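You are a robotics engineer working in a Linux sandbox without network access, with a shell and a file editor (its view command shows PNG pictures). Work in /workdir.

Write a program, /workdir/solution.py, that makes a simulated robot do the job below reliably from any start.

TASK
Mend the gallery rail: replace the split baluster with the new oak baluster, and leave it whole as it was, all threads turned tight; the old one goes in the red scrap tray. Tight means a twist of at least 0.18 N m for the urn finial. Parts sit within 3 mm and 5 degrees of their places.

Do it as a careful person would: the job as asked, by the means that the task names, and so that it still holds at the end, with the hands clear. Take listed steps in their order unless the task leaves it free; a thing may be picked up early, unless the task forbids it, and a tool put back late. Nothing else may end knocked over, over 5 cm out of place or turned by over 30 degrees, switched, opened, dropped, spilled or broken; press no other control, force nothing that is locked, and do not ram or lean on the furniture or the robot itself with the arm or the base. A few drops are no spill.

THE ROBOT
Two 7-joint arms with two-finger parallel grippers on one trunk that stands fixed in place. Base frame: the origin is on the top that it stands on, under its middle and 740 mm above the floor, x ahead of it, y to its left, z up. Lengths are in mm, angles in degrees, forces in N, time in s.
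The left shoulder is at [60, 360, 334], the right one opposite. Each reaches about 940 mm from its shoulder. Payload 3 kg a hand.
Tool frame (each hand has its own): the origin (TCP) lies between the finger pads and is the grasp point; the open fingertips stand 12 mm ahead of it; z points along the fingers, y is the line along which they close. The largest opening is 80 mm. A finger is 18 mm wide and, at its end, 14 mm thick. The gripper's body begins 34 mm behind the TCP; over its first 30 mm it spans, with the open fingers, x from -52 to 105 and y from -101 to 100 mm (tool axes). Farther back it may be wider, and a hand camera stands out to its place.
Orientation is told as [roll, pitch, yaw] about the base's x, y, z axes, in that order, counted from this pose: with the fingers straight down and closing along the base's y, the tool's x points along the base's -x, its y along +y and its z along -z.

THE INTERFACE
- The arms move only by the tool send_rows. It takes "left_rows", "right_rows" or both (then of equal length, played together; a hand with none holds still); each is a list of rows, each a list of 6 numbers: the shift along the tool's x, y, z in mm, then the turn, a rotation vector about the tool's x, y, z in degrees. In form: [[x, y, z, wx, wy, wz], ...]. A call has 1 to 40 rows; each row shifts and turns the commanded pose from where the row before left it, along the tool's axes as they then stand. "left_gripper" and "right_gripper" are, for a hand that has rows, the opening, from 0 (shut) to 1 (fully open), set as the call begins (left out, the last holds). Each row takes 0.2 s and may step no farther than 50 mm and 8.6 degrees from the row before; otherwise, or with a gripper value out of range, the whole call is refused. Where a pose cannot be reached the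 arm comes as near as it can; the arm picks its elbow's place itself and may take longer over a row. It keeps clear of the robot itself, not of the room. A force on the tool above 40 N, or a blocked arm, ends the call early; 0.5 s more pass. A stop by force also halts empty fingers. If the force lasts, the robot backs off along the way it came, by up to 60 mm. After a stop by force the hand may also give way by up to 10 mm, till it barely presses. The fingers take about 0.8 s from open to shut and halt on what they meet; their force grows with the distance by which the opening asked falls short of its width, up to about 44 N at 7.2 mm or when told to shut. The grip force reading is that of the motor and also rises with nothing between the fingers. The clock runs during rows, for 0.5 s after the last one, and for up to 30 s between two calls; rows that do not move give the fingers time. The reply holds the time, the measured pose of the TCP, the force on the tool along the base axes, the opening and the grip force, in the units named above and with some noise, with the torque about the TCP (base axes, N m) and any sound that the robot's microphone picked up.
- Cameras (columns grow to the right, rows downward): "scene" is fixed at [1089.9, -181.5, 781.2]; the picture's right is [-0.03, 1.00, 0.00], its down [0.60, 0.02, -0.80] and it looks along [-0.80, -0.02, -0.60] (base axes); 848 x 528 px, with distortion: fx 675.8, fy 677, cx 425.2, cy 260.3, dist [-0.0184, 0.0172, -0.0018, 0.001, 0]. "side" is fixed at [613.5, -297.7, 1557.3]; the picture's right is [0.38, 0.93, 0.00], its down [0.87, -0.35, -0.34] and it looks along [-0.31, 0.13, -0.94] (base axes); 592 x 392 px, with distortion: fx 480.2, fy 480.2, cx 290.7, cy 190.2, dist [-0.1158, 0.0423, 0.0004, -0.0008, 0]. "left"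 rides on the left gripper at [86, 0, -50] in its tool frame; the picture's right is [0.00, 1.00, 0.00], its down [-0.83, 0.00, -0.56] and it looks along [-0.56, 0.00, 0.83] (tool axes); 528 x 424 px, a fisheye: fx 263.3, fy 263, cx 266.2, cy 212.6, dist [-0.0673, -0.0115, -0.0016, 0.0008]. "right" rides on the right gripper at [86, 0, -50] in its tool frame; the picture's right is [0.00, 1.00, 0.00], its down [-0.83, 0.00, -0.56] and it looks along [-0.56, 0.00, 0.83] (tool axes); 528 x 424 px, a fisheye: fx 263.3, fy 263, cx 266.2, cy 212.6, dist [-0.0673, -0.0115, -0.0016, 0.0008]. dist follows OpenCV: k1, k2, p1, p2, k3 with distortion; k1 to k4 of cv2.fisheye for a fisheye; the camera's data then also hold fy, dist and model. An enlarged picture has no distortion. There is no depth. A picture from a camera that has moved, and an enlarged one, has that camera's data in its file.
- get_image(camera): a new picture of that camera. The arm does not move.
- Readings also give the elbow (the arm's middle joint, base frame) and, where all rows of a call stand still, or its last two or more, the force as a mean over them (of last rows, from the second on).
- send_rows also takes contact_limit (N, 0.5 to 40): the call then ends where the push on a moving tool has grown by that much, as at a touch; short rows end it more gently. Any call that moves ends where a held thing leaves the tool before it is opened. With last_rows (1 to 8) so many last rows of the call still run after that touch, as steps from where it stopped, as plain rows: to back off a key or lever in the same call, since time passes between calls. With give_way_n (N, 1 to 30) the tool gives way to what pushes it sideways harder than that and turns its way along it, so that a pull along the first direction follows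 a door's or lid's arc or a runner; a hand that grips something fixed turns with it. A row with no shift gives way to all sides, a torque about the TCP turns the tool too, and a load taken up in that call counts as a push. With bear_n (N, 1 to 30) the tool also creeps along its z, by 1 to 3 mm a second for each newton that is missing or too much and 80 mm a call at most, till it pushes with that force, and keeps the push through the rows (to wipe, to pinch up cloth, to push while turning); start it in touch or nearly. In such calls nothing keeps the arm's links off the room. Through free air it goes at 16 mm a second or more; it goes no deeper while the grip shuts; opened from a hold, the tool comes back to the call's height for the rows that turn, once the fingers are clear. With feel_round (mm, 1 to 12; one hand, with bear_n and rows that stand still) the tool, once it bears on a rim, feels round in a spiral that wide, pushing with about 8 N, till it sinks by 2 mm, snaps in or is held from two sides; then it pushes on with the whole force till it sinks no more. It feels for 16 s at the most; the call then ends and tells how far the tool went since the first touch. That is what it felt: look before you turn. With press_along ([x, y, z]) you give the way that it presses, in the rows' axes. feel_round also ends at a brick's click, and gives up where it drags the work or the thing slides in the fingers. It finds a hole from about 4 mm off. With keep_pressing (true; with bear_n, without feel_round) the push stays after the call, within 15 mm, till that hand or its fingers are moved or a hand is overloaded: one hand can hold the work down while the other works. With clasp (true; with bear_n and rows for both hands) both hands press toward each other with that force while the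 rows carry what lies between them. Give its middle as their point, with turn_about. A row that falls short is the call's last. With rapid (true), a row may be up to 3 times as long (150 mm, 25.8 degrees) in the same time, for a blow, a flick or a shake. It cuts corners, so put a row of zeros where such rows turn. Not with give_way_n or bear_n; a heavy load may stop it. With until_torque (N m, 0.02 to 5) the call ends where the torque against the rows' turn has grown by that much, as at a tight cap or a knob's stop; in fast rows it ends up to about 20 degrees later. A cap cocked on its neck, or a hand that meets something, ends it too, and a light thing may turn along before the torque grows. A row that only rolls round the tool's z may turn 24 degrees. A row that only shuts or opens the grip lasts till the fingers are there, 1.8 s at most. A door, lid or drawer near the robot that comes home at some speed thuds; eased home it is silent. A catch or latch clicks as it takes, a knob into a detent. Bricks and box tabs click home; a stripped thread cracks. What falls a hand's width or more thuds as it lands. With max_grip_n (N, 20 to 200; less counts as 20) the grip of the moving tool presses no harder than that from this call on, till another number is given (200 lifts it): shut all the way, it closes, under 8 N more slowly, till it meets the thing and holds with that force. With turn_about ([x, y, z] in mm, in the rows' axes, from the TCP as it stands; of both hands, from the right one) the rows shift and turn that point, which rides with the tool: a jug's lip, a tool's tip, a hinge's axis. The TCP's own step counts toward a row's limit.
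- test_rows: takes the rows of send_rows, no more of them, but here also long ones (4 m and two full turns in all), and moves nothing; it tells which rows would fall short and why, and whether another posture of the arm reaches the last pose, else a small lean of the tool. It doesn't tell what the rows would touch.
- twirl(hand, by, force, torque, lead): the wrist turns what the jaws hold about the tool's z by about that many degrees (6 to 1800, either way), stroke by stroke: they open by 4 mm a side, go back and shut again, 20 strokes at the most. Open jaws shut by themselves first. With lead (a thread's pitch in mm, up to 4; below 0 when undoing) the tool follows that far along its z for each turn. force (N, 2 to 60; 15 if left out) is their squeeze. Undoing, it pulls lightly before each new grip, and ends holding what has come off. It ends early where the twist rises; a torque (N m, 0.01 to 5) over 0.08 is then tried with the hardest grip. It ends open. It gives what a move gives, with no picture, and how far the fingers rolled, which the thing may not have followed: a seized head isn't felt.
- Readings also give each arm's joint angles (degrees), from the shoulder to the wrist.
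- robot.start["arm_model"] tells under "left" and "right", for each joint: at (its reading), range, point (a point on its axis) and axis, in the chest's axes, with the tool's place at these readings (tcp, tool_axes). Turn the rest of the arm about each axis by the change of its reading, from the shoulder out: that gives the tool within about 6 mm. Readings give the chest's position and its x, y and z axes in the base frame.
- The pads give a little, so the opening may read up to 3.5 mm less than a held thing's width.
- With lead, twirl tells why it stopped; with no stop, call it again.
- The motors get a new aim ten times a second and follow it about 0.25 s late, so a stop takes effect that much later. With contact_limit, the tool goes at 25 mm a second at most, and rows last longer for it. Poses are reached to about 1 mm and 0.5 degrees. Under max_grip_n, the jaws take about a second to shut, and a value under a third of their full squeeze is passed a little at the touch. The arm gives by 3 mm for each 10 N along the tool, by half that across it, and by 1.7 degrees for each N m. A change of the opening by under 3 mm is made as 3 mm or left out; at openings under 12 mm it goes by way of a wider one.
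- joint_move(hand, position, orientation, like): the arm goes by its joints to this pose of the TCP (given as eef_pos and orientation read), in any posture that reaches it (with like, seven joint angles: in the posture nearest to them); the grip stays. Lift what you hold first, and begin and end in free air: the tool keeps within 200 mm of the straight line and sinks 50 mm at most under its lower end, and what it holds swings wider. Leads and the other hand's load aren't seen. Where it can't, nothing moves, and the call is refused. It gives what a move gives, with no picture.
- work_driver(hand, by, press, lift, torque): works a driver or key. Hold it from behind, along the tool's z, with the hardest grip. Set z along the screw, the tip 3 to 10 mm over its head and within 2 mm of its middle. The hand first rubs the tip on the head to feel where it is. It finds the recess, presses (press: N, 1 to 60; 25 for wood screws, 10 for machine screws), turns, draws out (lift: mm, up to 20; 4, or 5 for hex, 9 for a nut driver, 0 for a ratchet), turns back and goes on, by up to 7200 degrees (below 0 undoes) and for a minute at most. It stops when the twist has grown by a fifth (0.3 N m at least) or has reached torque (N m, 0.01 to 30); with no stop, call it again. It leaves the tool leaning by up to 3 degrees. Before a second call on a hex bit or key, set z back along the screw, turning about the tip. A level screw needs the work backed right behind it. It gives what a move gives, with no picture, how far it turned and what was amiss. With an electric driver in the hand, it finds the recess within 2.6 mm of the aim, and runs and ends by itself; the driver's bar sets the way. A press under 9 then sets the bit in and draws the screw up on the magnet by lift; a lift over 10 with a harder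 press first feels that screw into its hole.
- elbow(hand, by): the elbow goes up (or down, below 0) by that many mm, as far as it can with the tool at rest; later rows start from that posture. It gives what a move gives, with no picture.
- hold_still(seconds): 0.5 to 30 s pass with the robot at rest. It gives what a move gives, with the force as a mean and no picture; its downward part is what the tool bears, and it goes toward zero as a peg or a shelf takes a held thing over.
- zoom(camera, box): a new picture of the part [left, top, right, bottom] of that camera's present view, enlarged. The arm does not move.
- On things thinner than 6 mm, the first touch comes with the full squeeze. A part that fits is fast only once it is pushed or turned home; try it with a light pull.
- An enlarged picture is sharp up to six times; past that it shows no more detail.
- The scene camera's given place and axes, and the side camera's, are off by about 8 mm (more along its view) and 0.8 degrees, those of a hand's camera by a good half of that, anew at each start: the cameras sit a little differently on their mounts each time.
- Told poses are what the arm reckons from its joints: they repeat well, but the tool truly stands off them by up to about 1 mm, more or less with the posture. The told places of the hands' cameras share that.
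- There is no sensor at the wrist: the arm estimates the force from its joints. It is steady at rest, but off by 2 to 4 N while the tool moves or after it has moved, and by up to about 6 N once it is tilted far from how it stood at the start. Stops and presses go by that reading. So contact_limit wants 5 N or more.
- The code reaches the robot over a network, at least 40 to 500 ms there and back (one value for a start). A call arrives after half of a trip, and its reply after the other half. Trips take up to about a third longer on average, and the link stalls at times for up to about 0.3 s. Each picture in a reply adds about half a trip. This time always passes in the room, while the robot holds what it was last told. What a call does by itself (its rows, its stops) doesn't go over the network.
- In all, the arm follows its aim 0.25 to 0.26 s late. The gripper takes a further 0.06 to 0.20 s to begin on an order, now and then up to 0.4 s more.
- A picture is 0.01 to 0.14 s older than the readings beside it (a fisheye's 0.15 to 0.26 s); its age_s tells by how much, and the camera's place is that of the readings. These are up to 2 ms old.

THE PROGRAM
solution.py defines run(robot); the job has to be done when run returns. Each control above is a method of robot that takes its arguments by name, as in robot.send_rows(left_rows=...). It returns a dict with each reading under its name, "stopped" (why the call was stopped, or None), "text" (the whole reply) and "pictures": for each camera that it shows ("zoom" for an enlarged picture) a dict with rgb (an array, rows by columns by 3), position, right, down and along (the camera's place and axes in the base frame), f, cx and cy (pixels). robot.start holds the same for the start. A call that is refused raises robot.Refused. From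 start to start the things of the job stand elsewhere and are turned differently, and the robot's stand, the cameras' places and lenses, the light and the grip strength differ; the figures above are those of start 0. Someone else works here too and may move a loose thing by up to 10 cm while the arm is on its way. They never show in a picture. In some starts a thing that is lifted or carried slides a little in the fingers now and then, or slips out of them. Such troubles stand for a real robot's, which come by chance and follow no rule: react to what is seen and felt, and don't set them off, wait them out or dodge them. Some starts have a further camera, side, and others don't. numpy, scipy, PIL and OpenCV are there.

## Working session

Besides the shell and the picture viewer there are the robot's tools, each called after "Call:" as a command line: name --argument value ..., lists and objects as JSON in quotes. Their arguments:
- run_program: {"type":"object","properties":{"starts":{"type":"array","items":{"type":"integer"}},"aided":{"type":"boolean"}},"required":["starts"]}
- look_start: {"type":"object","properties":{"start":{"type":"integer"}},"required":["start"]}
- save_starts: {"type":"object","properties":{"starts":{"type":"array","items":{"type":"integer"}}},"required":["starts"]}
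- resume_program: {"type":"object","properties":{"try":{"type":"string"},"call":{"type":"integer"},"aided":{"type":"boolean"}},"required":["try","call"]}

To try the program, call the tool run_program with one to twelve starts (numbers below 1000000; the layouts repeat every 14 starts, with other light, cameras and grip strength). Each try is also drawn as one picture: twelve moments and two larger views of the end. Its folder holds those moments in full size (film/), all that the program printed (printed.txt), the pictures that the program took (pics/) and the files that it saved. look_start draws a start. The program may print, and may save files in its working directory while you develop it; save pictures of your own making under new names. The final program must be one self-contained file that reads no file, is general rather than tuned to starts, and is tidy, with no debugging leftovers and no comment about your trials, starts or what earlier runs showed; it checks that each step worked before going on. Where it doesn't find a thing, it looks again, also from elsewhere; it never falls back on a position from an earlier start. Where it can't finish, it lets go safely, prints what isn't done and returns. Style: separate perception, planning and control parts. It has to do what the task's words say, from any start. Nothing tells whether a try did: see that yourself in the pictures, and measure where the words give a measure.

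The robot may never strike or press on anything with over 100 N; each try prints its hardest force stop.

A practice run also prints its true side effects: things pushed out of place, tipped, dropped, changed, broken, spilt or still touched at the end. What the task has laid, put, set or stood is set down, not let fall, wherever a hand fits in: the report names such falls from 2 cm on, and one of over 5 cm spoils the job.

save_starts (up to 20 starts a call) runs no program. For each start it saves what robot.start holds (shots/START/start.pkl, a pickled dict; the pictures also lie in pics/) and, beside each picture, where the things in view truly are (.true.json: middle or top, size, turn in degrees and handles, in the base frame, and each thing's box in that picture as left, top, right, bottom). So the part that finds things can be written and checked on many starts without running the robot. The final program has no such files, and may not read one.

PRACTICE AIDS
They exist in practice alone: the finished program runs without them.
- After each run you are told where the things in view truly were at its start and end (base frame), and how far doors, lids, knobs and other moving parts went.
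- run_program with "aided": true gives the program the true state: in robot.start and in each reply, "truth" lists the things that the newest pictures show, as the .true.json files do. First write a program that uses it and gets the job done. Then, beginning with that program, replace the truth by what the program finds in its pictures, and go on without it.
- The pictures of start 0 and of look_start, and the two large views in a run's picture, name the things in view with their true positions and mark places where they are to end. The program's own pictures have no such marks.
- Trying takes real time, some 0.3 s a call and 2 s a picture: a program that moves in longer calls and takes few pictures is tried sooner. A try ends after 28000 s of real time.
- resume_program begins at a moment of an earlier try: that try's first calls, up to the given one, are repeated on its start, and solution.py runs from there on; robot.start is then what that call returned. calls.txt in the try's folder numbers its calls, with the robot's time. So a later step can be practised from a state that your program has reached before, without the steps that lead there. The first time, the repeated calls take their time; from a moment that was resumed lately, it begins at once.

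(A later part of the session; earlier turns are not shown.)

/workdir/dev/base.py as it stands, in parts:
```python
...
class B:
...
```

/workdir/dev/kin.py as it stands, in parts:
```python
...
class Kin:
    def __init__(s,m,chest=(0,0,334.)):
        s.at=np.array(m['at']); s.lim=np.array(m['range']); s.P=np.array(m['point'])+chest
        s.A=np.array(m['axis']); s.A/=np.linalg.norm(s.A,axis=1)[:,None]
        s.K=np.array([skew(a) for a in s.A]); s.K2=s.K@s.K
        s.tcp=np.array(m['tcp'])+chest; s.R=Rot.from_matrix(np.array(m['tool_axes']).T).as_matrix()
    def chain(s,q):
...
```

```bash
mkdir -p /workdir/src; cd /workdir/src; cat > 00_head.py <<'E'
"""Replace the split baluster of the gallery rail.

The rail is taken apart from the top (finials, top rail, sub rail), the split
baluster is laid in the scrap tray, the new one is set in its mortise, and the
parts go back in the order of the assembly card.

Sections: geometry, part models, perception, planning, control, the job.
Lengths are in mm, angles in degrees, poses are 4 x 4 matrices.
"""
from collections import namedtuple
from itertools import product

import cv2
import numpy as np
from scipy import ndimage
from scipy.optimize import least_squares
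from scipy.spatial.transform import Rotation

HANDS = ("left", "right")


class Trouble(Exception):
    """A step did not work as planned."""


# =============================================================================
# Geometry
# =============================================================================

X, Y, Z = np.eye(3)
FINGERS_DOWN = np.diag([-1.0, 1.0, -1.0])


def pose(position=(0, 0, 0), axes=np.eye(3)):
    T = np.eye(4)
    T[:3, :3], T[:3, 3] = axes, position
    return T


def rotation(vector):
    return Rotation.from_rotvec(vector, degrees=True).as_matrix()


def rotation_vector(R):
    return Rotation.from_matrix(R).as_rotvec(degrees=True)


def turn(axis, angle):
    return pose(axes=rotation(axis * angle))


def flat_pose(x, y, z=0.0, yaw=0.0):
    return pose((x, y, z), rotation(Z * yaw))


def shifted(T, offset):
    return pose(T[:3, 3] + offset, T[:3, :3])


def inverse(T):
    return pose(-T[:3, :3].T @ T[:3, 3], T[:3, :3].T)


def apply(T, points):
    return np.asarray(points, float) @ T[:3, :3].T + T[:3, 3]


def twist(six):
    """The pose given by a shift and a rotation vector."""
    return pose(six[:3], rotation(six[3:]))


def untwist(T):
    return np.r_[T[:3, 3], rotation_vector(T[:3, :3])]


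def heading(vector):
    return np.degrees(np.arctan2(vector[1], vector[0]))


def angle_between(a, b):
    return np.degrees(np.arctan2(np.linalg.norm(np.cross(a, b)), np.dot(a, b)))


def unit(v):
    return v / np.maximum(np.linalg.norm(v, axis=-1, keepdims=True), 1e-9)


def tool_down(position, yaw):
    return pose(position, rotation(Z * yaw) @ FINGERS_DOWN)


def interpolate(A, B, step, swing):
    """Poses on the straight way from A (left out) to B."""
    move, spin = B[:3, 3] - A[:3, 3], rotation_vector(A[:3, :3].T @ B[:3, :3])
    count = int(np.ceil(max(np.linalg.norm(move) / step, np.linalg.norm(spin) / swing, 1e-6)))
    return [pose(A[:3, 3] + move * s, A[:3, :3] @ rotation(spin * s))
            for s in np.arange(1, count + 1) / count]


class Boxes:
    """A set of oriented boxes."""

    def __init__(self, centre=(), axes=(), half=()):
        self.centre = np.reshape(centre, (-1, 3))
        self.axes = np.reshape(axes, (-1, 3, 3))
        self.half = np.reshape(half, (-1, 3))

    @classmethod
    def spanning(cls, *spans):
        """Boxes along the axes, each given as (x0, x1, y0, y1, z0, z1)."""
        spans = np.reshape(spans, (-1, 3, 2))
        return cls(spans.mean(2), [np.eye(3)] * len(spans), np.ptp(spans, axis=2) / 2)

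    def __add__(self, other):
        return Boxes(np.r_[self.centre, other.centre], np.r_[self.axes, other.axes],
                     np.r_[self.half, other.half])

    def at(self, T):
        return Boxes(apply(T, self.centre), T[:3, :3] @ self.axes, self.half)

    def distance(self, points):
        """Signed distance of points (..., 3) from each box (..., boxes)."""
        local = (points[..., None, None, :] - self.centre[:, None]) @ self.axes
        out = np.abs(local[..., 0, :]) - self.half
        return np.linalg.norm(np.maximum(out, 0), axis=-1) + np.minimum(out.max(-1), 0)

    def gap(self, poses, other):
        """Lower bound of the distance to other boxes, with these carried to each of the poses."""
        if not len(self.half) or not len(other.half):
            return np.full(len(poses), np.inf)
        axes = poses[:, None, :3, :3] @ self.axes
        centre = self.centre @ poses[:, :3, :3].transpose(0, 2, 1) + poses[:, None, :3, 3]
        offset = (other.centre - centre[:, :, None])[..., None, :]
        overlap = np.abs(axes.transpose(0, 1, 3, 2)[:, :, None] @ other.axes)
        along_own = (np.abs(offset @ axes[:, :, None])[..., 0, :] - self.half[:, None]
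                     - (overlap @ other.half[..., None])[..., 0])
        along_other = (np.abs(offset @ other.axes)[..., 0, :] - other.half
                       - (self.half[:, None, None] @ overlap)[..., 0, :])
        return np.maximum(along_own.max(-1), along_other.max(-1)).min((1, 2))

    def lowest(self, poses):
        """Height of the lowest corner at each of the poses."""
        up = poses[:, 2, :3]
        reach = (np.abs(np.einsum("ni,bij->nbj", up, self.axes)) * self.half).sum(-1)
        return (up @ self.centre.T + poses[:, 2, 3:] - reach).min(1)
E
cat > 30_arm.py <<'E'


# =============================================================================
# Planning: the robot's shape and free ways for it
# =============================================================================

FULL_OPENING = 80.0
HAND_BODY = Boxes.spanning((-22, 22, -101, 101, -60, -34), (-32, 32, -101, 101, -112, -60),
                           (-52, -20, -20, 20, -80, -40), (66, 106, -20, 20, -76, -33),
                           (30, 80, -8, 8, -108, -58))
MAST = (np.array([[-15 - 0.2 * (z - 100), 0, z] for z in range(100, 900, 30)]
                 + [[x, 0, 75] for x in (-70, -25, 15, 45)] + [[0, 0, 15]], float),
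        np.array([26.0] * 27 + [36] * 4 + [55]))
FIXED_SPHERES = 3     # an arm's first spheres never move
TRUNK_SPHERES = 11    # foot, shoulder and upper arm, which its own wrist can meet
WRIST_SPHERES = 20    # the spheres from here on belong to the wrist


def hand_boxes(opening):
    y = opening / 2
    fingers = [(-9.5, 9.5, side * (y + inner), side * (y + outer), z0, z1)
               for side in (-1, 1)
               for inner, outer, z0, z1 in ((0, 15, -6, 12.5), (3, 26, -34, -6))]
    return HAND_BODY + Boxes.spanning(*fingers)


class Arm:
    """Kinematics and collision spheres of one arm, for many postures at once."""

    def __init__(self, model, chest):
        self.home = np.array(model["at"])
        self.low, self.high = np.array(model["range"]).T
        self.points = apply(chest, model["point"])
        self.axes = unit(np.array(model["axis"]) @ chest[:3, :3].T)
        self.cross = np.array([np.cross(np.eye(3), axis) for axis in self.axes])
        self.tool = chest @ pose(model["tcp"], Rotation.from_matrix(np.transpose(model["tool_axes"])).as_matrix())
        self.foot = self.points[0] * [1, 1, 0]
        self.mirror = -np.sign(self.foot[1])
        self.q = self.home.copy()
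        self.opening = FULL_OPENING
        self.load = Boxes()

    def chain(self, q):
        """Points and axes of the joints, and the tool's pose."""
        angle = np.radians(np.atleast_2d(q) - self.home)[..., None, None]
        R, t = np.tile(np.eye(3), (len(angle), 1, 1)), 0.0
        points, axes = [], []
        for i, K in enumerate(self.cross):
            points.append(R @ self.points[i] + t)
            axes.append(R @ self.axes[i])
            R = R @ (np.eye(3) + np.sin(angle[:, i]) * K + (1 - np.cos(angle[:, i])) * (K @ K))
            t = points[-1] - R @ self.points[i]
        T = np.tile(np.eye(4), (len(angle), 1, 1))
        T[:, :3, :3], T[:, :3, 3] = R, t
        return np.stack(points, 1), np.stack(axes, 1), T @ self.tool

    def tool_at(self, q):
        return self.chain(q)[2]

    def solve(self, T, seeds, rounds=40):
        """Postures for the tool pose T, each by least motion from its seed, and which of them reach it."""
        q = np.array(seeds, float, ndmin=2)
        for _ in range(rounds):
            points, axes, tool = self.chain(q)
            spin = Rotation.from_matrix(T[:3, :3] @ tool[:, :3, :3].transpose(0, 2, 1)).as_rotvec()
            error = np.c_[(T[:3, 3] - tool[:, :3, 3]) / 300, spin]
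            size = np.linalg.norm(error, axis=1)
            if size.max() < 1e-4:
                break
            J = np.concatenate([np.cross(axes, tool[:, None, :3, 3] - points) / 300, axes], 2)
            H = J.transpose(0, 2, 1) @ J + (1e-5 + 0.05 * size ** 2)[:, None, None] * np.eye(6)
            q = np.clip(q + np.degrees(J @ np.linalg.solve(H, error[..., None]))[..., 0], self.low, self.high)
        return q, size < 1e-3

    def spheres(self, q):
        """Centres and radii of spheres that cover the links, and the tool's pose."""
        points, axes, tool = self.chain(q)
        S, E, W = points[:, 1], points[:, 3], points[:, 4]
        a2, a4, a6 = (self.mirror * axes[:, i] for i in (1, 3, 5))
        upper = unit(points[:, 2] - S)
        fore = axes[:, 4] * np.sign((axes[:, 4] * (W - E)).sum(1))[:, None]
        tcp, z = tool[:, :3, 3], tool[:, :3, 2]
        cover = [(S - Z * 305, 88), (S - Z * 230, 65), (S - Z * 170, 58),
                 (S - Z * 115 - a2 * 15, 58), (S - Z * 60 - a2 * 40, 58), (S - a2 * 72, 58), (S, 60),
                 (S + a2 * 72, 58), (S + upper * 60 + a2 * 40, 58), (S + upper * 115 + a2 * 15, 58),
                 (S + upper * 170, 58), (S + upper * 225, 58), ((S + upper * 225 + E) / 2 - a4 * 25, 58),
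                 (E - a4 * 52, 57), (E, 57), (E + a4 * 52, 57), ((E + W - fore * 300) / 2 + a4 * 20, 58),
                 (W - fore * 285, 58), (W - fore * 230, 58), (W - fore * 175 + a6 * 45, 45),
                 (W - fore * 130 + a6 * 75, 36), (W - fore * 85 + a6 * 85, 36), (W - fore * 40 + a6 * 80, 42),
                 (W + a6 * 75, 50), (W + a6 * 15, 52), ((W + tcp - z * 207) / 2, 52)]
        cover += [(tcp - z * back, 48) for back in (270, 240, 205, 170, 135)]
        return np.stack([c for c, _ in cover], 1), np.array([r for _, r in cover], float), tool

    def hull(self, q):
        """Spheres round the whole arm and its hand in one posture."""
        centres, radii, tool = self.spheres(q)
        hand = [(0, y, -72) for y in (-75, -25, 25, 75)] + [(80, 0, -60), (0, -35, -10), (0, 35, -10)]
        return np.r_[centres[0], apply(tool[0], hand)], np.r_[radii, [56] * 4, [38] * 3]

    def rest_posture(self, towards):
        """Hand high, the shoulder square to a point and the upper arm leaning away from it."""
        bearing = np.clip(heading(towards - self.foot), -125, 125)
        return np.array([bearing * self.axes[0, 2], -28, 0, 62, 0, 110, -45.0])


Reach = namedtuple("Reach", "arm q score")
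LINK_MARGIN = 8.0
TRAVEL_MARGIN = 18.0
JOINT_MARGIN = 2.5


class Planner:
    """Finds postures and ways that keep clear of the robot and of what stands on the table."""

    def __init__(self, arms, scene):
        self.arms, self.scene = arms, scene
        self.random = np.random.default_rng(0)

    def other(self, arm):
        return next(a for a in self.arms.values() if a is not arm)

    def rest_posture(self, arm):
        return arm.rest_posture(self.scene.nearest_work(arm.foot))

    def hand_gap(self, poses, boxes, skip=()):
        """Free room between boxes that ride on the tool and the things on the table."""
        return boxes.gap(np.asarray(poses), self.scene.obstacles(skip))

    def gaps(self, arm, q, boxes, skip=(), other_rests=False):
        """Free room round the links, and round the hand, in each posture."""
        centres, radii, tool = arm.spheres(q)
        other = self.other(arm)
        fixed, fixed_radii = (np.concatenate(pair) for pair in zip(
            MAST, other.hull(self.rest_posture(other) if other_rests else other.q)))
        moving, r = centres[:, FIXED_SPHERES:], radii[FIXED_SPHERES:]
        trunk, trunk_radii = centres[:, :TRUNK_SPHERES], radii[:TRUNK_SPHERES]
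        wrist, wrist_radii = centres[:, WRIST_SPHERES:], radii[WRIST_SPHERES:]
        square = (moving ** 2).sum(-1)[..., None] + (fixed ** 2).sum(-1) - 2 * moving @ fixed.T
        link = np.minimum.reduce([
            (np.sqrt(np.maximum(square, 0)) - r[:, None] - fixed_radii).min((1, 2)),
            (np.linalg.norm(wrist[:, :, None] - trunk[:, None], axis=-1)
             - wrist_radii[:, None] - trunk_radii).min((1, 2)),
            (wrist[..., 2] - wrist_radii).min(1)])
        solids = self.scene.obstacles(skip)
        if len(solids.half):
            link = np.minimum(link, (solids.distance(wrist[:, 2:]) - wrist_radii[2:, None]).min((1, 2)))
        near = np.concatenate([centres[:, :WRIST_SPHERES], np.broadcast_to(fixed, (len(tool),) + fixed.shape)], 1)
        near = (near - tool[:, None, :3, 3]) @ tool[:, :3, :3]
        room = boxes.distance(near) - np.r_[radii[:WRIST_SPHERES], fixed_radii][:, None]
        return np.minimum(link, room.min((1, 2))), boxes.gap(tool, solids)

    def reach(self, arm, path, opening, skip=(), margin=4.0, seeds=None):
        """The best posture at path[0] from which the tool can follow the path on straight lines."""
        boxes = hand_boxes(opening)
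        steps = [path[0]] + [T for a, b in zip(path, path[1:]) for T in interpolate(a, b, 45, 15)]
        hand_room = self.hand_gap(steps, boxes, skip).min()
        if hand_room < margin or np.linalg.norm(path[0][:3, 3] - arm.points[1]) > 950:
            return None
        if seeds is None:
            seeds = self.random.uniform([-120, -70, -90, 60, -120, 0, -200], [120, 70, 90, 170, 120, 150, 110], (70, 7))
            seeds[:, 0] = seeds[:, 0] / 2 + heading(path[0][:3, 3] - arm.foot) * arm.axes[0, 2]
            seeds = np.r_[[arm.q], np.clip(seeds, arm.low, arm.high)]
        q, reached = arm.solve(steps[0], seeds)
        track = q[reached][:, None]
        for T in steps[1:]:
            if len(track):
                q, reached = arm.solve(T, track[:, -1], 8)
                reached &= np.abs(q - track[:, -1]).max(1) < 30
                track = np.concatenate([track, q[:, None]], 1)[reached]
        slack = np.minimum(track - arm.low, arm.high - track).min((1, 2), initial=99)
        track, slack = track[slack > JOINT_MARGIN], slack[slack > JOINT_MARGIN]
        if not len(track):
            return None
        room = self.gaps(arm, track.reshape(-1, 7), boxes, skip, True)[0].reshape(len(track), -1).min(1)
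        elbow = arm.chain(track[:, -1])[0][:, 3, 2]
        score = (np.minimum(room, 45) / 45 + np.minimum(slack, 15) / 15 + min(hand_room, 20) / 20
                 + np.minimum(elbow, 600) / 200 - np.abs(track[:, 0] - arm.q).mean(1) / 150 - 3)
        score[(room < LINK_MARGIN) | (elbow < 400)] = -np.inf
        best = np.argmax(score)
        return Reach(arm, track[best, 0], score[best]) if np.isfinite(score[best]) else None

    def route(self, arm, goal):
        """Postures between which the arm can move straight by its joints, the last being the goal."""
        boxes = hand_boxes(arm.opening) + arm.load
        carrying = len(arm.load.half) > 0

        def measures(q):
            link, hand = self.gaps(arm, q, boxes)
            points, _, tool = arm.chain(q)
            rows = [link, np.minimum(hand, boxes.lowest(tool)), points[:, 3, 2], self.scene.within_room(tool[:, :3, 3])]
            if carrying:
                rows += [self.scene.table.depth(tool[:, :3, 3]), -tool[:, 2, 2] * 100, -tool[:, 2, 3]]
            return np.transpose(rows)

        ends = measures(np.array([arm.q, goal])).min(0)
        wanted = np.array([TRAVEL_MARGIN, TRAVEL_MARGIN, 450, 0, 40, 85, -380][:len(ends)])
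        least = np.minimum(wanted, ends - np.array([1, 1, 30, 20, 10, 12, 40][:len(ends)]))

        def free(a, b):
            count = int(np.abs(b - a).max() / 2) + 2
            return (measures(np.linspace(a, b, count)) >= least).all()

        way = [arm.q, goal] if free(arm.q, goal) else self.search(arm, goal, free)
        for _ in range(40 if len(way) > 2 else 0):
            i, j = np.sort(self.random.choice(len(way) - 1, 2, replace=len(way) < 3))
            a, b = (way[k] + self.random.uniform() * (way[k + 1] - way[k]) for k in (i, j))
            if i < j and free(a, b):
                way = way[:i + 1] + [a, b] + way[j + 1:]
        short = [way[0]]
        while len(way) > 1:
            way = way[next((j for j in range(len(way) - 1, 1, -1) if free(way[0], way[j])), 1):]
            short.append(way[0])
        return short[1:]

    def search(self, arm, goal, free):
        """Grows a tree of free moves from each end until the two meet."""
        trees = [([arm.q], [None]), ([goal], [None])]

        def grow(tree, target):
            nodes, parents = tree
            index = int(np.argmin(np.linalg.norm(np.array(nodes) - target, axis=1)))
            for _ in range(8):
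                gap = np.linalg.norm(target - nodes[index])
                step = nodes[index] + (target - nodes[index]) * min(1, 20 / max(gap, 1e-9))
                if not free(nodes[index], step):
                    break
                nodes.append(step)
                parents.append(index)
                index = len(nodes) - 1
                if gap <= 20:
                    return index, True
            return index, False

        def branch(tree, index):
            return [] if index is None else branch(tree, tree[1][index]) + [tree[0][index]]

        for attempt in range(2500):
            this, that = trees[attempt % 2], trees[1 - attempt % 2]
            middle = arm.q + (goal - arm.q) * self.random.uniform()
            target = np.clip(middle + self.random.normal(0, 15 + attempt / 25, 7), arm.low + 2, arm.high - 2)
            tip, _ = grow(this, target)
            joint, met = grow(that, this[0][tip])
            if met:
                way = branch(this, tip) + branch(that, joint)[-2::-1]
                return way[::-1] if attempt % 2 else way
        raise Trouble("no free way for the arm")
E
```

```text
(no output)
```

```bash
cd /workdir && ls -la . src dev runs && cat src/00_head.py
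```

```text
.:
total 40
drwxr-xr-x  8 agent agent 4096 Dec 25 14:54 .
drwxr-xr-x 22 root  root  4096 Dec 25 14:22 ..
drwxr-xr-x  3 agent agent 4096 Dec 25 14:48 dev
drwxr-xr-x  2 agent agent 4096 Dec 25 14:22 pics
drwxr-xr-x  8 agent agent 4096 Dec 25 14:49 runs
drwxr-xr-x 30 agent agent 4096 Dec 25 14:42 shots
-rw-r--r--  1 agent agent 7942 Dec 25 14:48 solution.py
drwxr-xr-x  2 agent agent 4096 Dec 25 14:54 src
drwxr-xr-x  3 agent agent 4096 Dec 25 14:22 start0

dev:
total 72
drwxr-xr-x 3 agent agent 4096 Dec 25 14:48 .
drwxr-xr-x 8 agent agent 4096 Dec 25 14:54 ..
-rw-r--r-- 1 agent agent 3429 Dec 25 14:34 base.py
-rw-r--r-- 1 agent agent 1991 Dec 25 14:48 cam.py
-rw-r--r-- 1 agent agent  817 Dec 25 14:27 e1.py
-rw-r--r-- 1 agent agent 1097 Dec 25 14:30 e2.py
-rw-r--r-- 1 agent agent 2107 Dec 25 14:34 e3.py
-rw-r--r-- 1 agent agent 2681 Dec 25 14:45 e4.py
-rw-r--r-- 1 agent agent 2100 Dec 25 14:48 e5.py
-rw-r--r-- 1 agent agent 2413 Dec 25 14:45 kin.py
-rwxr-xr-x 1 agent agent  110 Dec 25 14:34 log.sh
-rw-r--r-- 1 agent agent  668 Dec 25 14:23 mont.py
-rw-r--r-- 1 agent agent  504 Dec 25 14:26 o1.py
-rw-r--r-- 1 agent agent  485 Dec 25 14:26 o2.py
-rw-r--r-- 1 agent agent  854 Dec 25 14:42 o3.py
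-rw-r--r-- 1 agent agent 1550 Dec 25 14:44 o4.py
-rw-r--r-- 1 agent agent  487 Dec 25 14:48 o5.py
drwxr-xr-x 2 agent agent 4096 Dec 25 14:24 view

runs:
total 32
drwxr-xr-x 8 agent agent 4096 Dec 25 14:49 .
drwxr-xr-x 8 agent agent 4096 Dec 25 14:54 ..
drwxr-xr-x 4 agent agent 4096 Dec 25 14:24 002_start9
drwxr-xr-x 4 agent agent 4096 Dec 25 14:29 003_start7
drwxr-xr-x 4 agent agent 4096 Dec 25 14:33 004_start7
drwxr-xr-x 4 agent agent 4096 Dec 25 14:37 005_start7
drwxr-xr-x 4 agent agent 4096 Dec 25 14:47 007_start7
drwxr-xr-x 4 agent agent 4096 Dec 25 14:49 008_start7

src:
total 32
drwxr-xr-x 2 agent agent  4096 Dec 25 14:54 .
drwxr-xr-x 8 agent agent  4096 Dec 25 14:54 ..
-rw-r--r-- 1 agent agent  4860 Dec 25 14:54 00_head.py
-rw-r--r-- 1 agent agent 12845 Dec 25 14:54 30_arm.py
"""Replace the split baluster of the gallery rail.

The rail is taken apart from the top (finials, top rail, sub rail), the split
baluster is laid in the scrap tray, the new one is set in its mortise, and the
parts go back in the order of the assembly card.

Sections: geometry, part models, perception, planning, control, the job.
Lengths are in mm, angles in degrees, poses are 4 x 4 matrices.
"""
from collections import namedtuple
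from itertools import product

import cv2
import numpy as np
from scipy import ndimage
from scipy.optimize import least_squares
from scipy.spatial.transform import Rotation

HANDS = ("left", "right")


class Trouble(Exception):
    """A step did not work as planned."""


# =============================================================================
# Geometry
# =============================================================================

X, Y, Z = np.eye(3)
FINGERS_DOWN = np.diag([-1.0, 1.0, -1.0])


def pose(position=(0, 0, 0), axes=np.eye(3)):
    T = np.eye(4)
    T[:3, :3], T[:3, 3] = axes, position
    return T


def rotation(vector):
    return Rotation.from_rotvec(vector, degrees=True).as_matrix()


def rotation_vector(R):
    return Rotation.from_matrix(R).as_rotvec(degrees=True)


def turn(axis, angle):
    return pose(axes=rotation(axis * angle))


def flat_pose(x, y, z=0.0, yaw=0.0):
    return pose((x, y, z), rotation(Z * yaw))


def shifted(T, offset):
    return pose(T[:3, 3] + offset, T[:3, :3])


def inverse(T):
    return pose(-T[:3, :3].T @ T[:3, 3], T[:3, :3].T)


def apply(T, points):
    return np.asarray(points, float) @ T[:3, :3].T + T[:3, 3]


def twist(six):
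    """The pose given by a shift and a rotation vector."""
    return pose(six[:3], rotation(six[3:]))


def untwist(T):
    return np.r_[T[:3, 3], rotation_vector(T[:3, :3])]


def heading(vector):
    return np.degrees(np.arctan2(vector[1], vector[0]))


def angle_between(a, b):
    return np.degrees(np.arctan2(np.linalg.norm(np.cross(a, b)), np.dot(a, b)))


def unit(v):
    return v / np.maximum(np.linalg.norm(v, axis=-1, keepdims=True), 1e-9)


def tool_down(position, yaw):
    return pose(position, rotation(Z * yaw) @ FINGERS_DOWN)


def interpolate(A, B, step, swing):
    """Poses on the straight way from A (left out) to B."""
    move, spin = B[:3, 3] - A[:3, 3], rotation_vector(A[:3, :3].T @ B[:3, :3])
    count = int(np.ceil(max(np.linalg.norm(move) / step, np.linalg.norm(spin) / swing, 1e-6)))
    return [pose(A[:3, 3] + move * s, A[:3, :3] @ rotation(spin * s))
            for s in np.arange(1, count + 1) / count]


class Boxes:
    """A set of oriented boxes."""

    def __init__(self, centre=(), axes=(), half=()):
        self.centre = np.reshape(centre, (-1, 3))
        self.axes = np.reshape(axes, (-1, 3, 3))
        self.half = np.reshape(half, (-1, 3))

    @classmethod
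    def spanning(cls, *spans):
        """Boxes along the axes, each given as (x0, x1, y0, y1, z0, z1)."""
        spans = np.reshape(spans, (-1, 3, 2))
        return cls(spans.mean(2), [np.eye(3)] * len(spans), np.ptp(spans, axis=2) / 2)

    def __add__(self, other):
        return Boxes(np.r_[self.centre, other.centre], np.r_[self.axes, other.axes],
                     np.r_[self.half, other.half])

    def at(self, T):
        return Boxes(apply(T, self.centre), T[:3, :3] @ self.axes, self.half)

    def distance(self, points):
        """Signed distance of points (..., 3) from each box (..., boxes)."""
        local = (points[..., None, None, :] - self.centre[:, None]) @ self.axes
        out = np.abs(local[..., 0, :]) - self.half
        return np.linalg.norm(np.maximum(out, 0), axis=-1) + np.minimum(out.max(-1), 0)

    def gap(self, poses, other):
        """Lower bound of the distance to other boxes, with these carried to each of the poses."""
        if not len(self.half) or not len(other.half):
            return np.full(len(poses), np.inf)
        axes = poses[:, None, :3, :3] @ self.axes
        centre = self.centre @ poses[:, :3, :3].transpose(0, 2, 1) + poses[:, None, :3, 3]
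        offset = (other.centre - centre[:, :, None])[..., None, :]
        overlap = np.abs(axes.transpose(0, 1, 3, 2)[:, :, None] @ other.axes)
        along_own = (np.abs(offset @ axes[:, :, None])[..., 0, :] - self.half[:, None]
                     - (overlap @ other.half[..., None])[..., 0])
        along_other = (np.abs(offset @ other.axes)[..., 0, :] - other.half
                       - (self.half[:, None, None] @ overlap)[..., 0, :])
        return np.maximum(along_own.max(-1), along_other.max(-1)).min((1, 2))

    def lowest(self, poses):
        """Height of the lowest corner at each of the poses."""
        up = poses[:, 2, :3]
        reach = (np.abs(np.einsum("ni,bij->nbj", up, self.axes)) * self.half).sum(-1)
        return (up @ self.centre.T + poses[:, 2, 3:] - reach).min(1)
```

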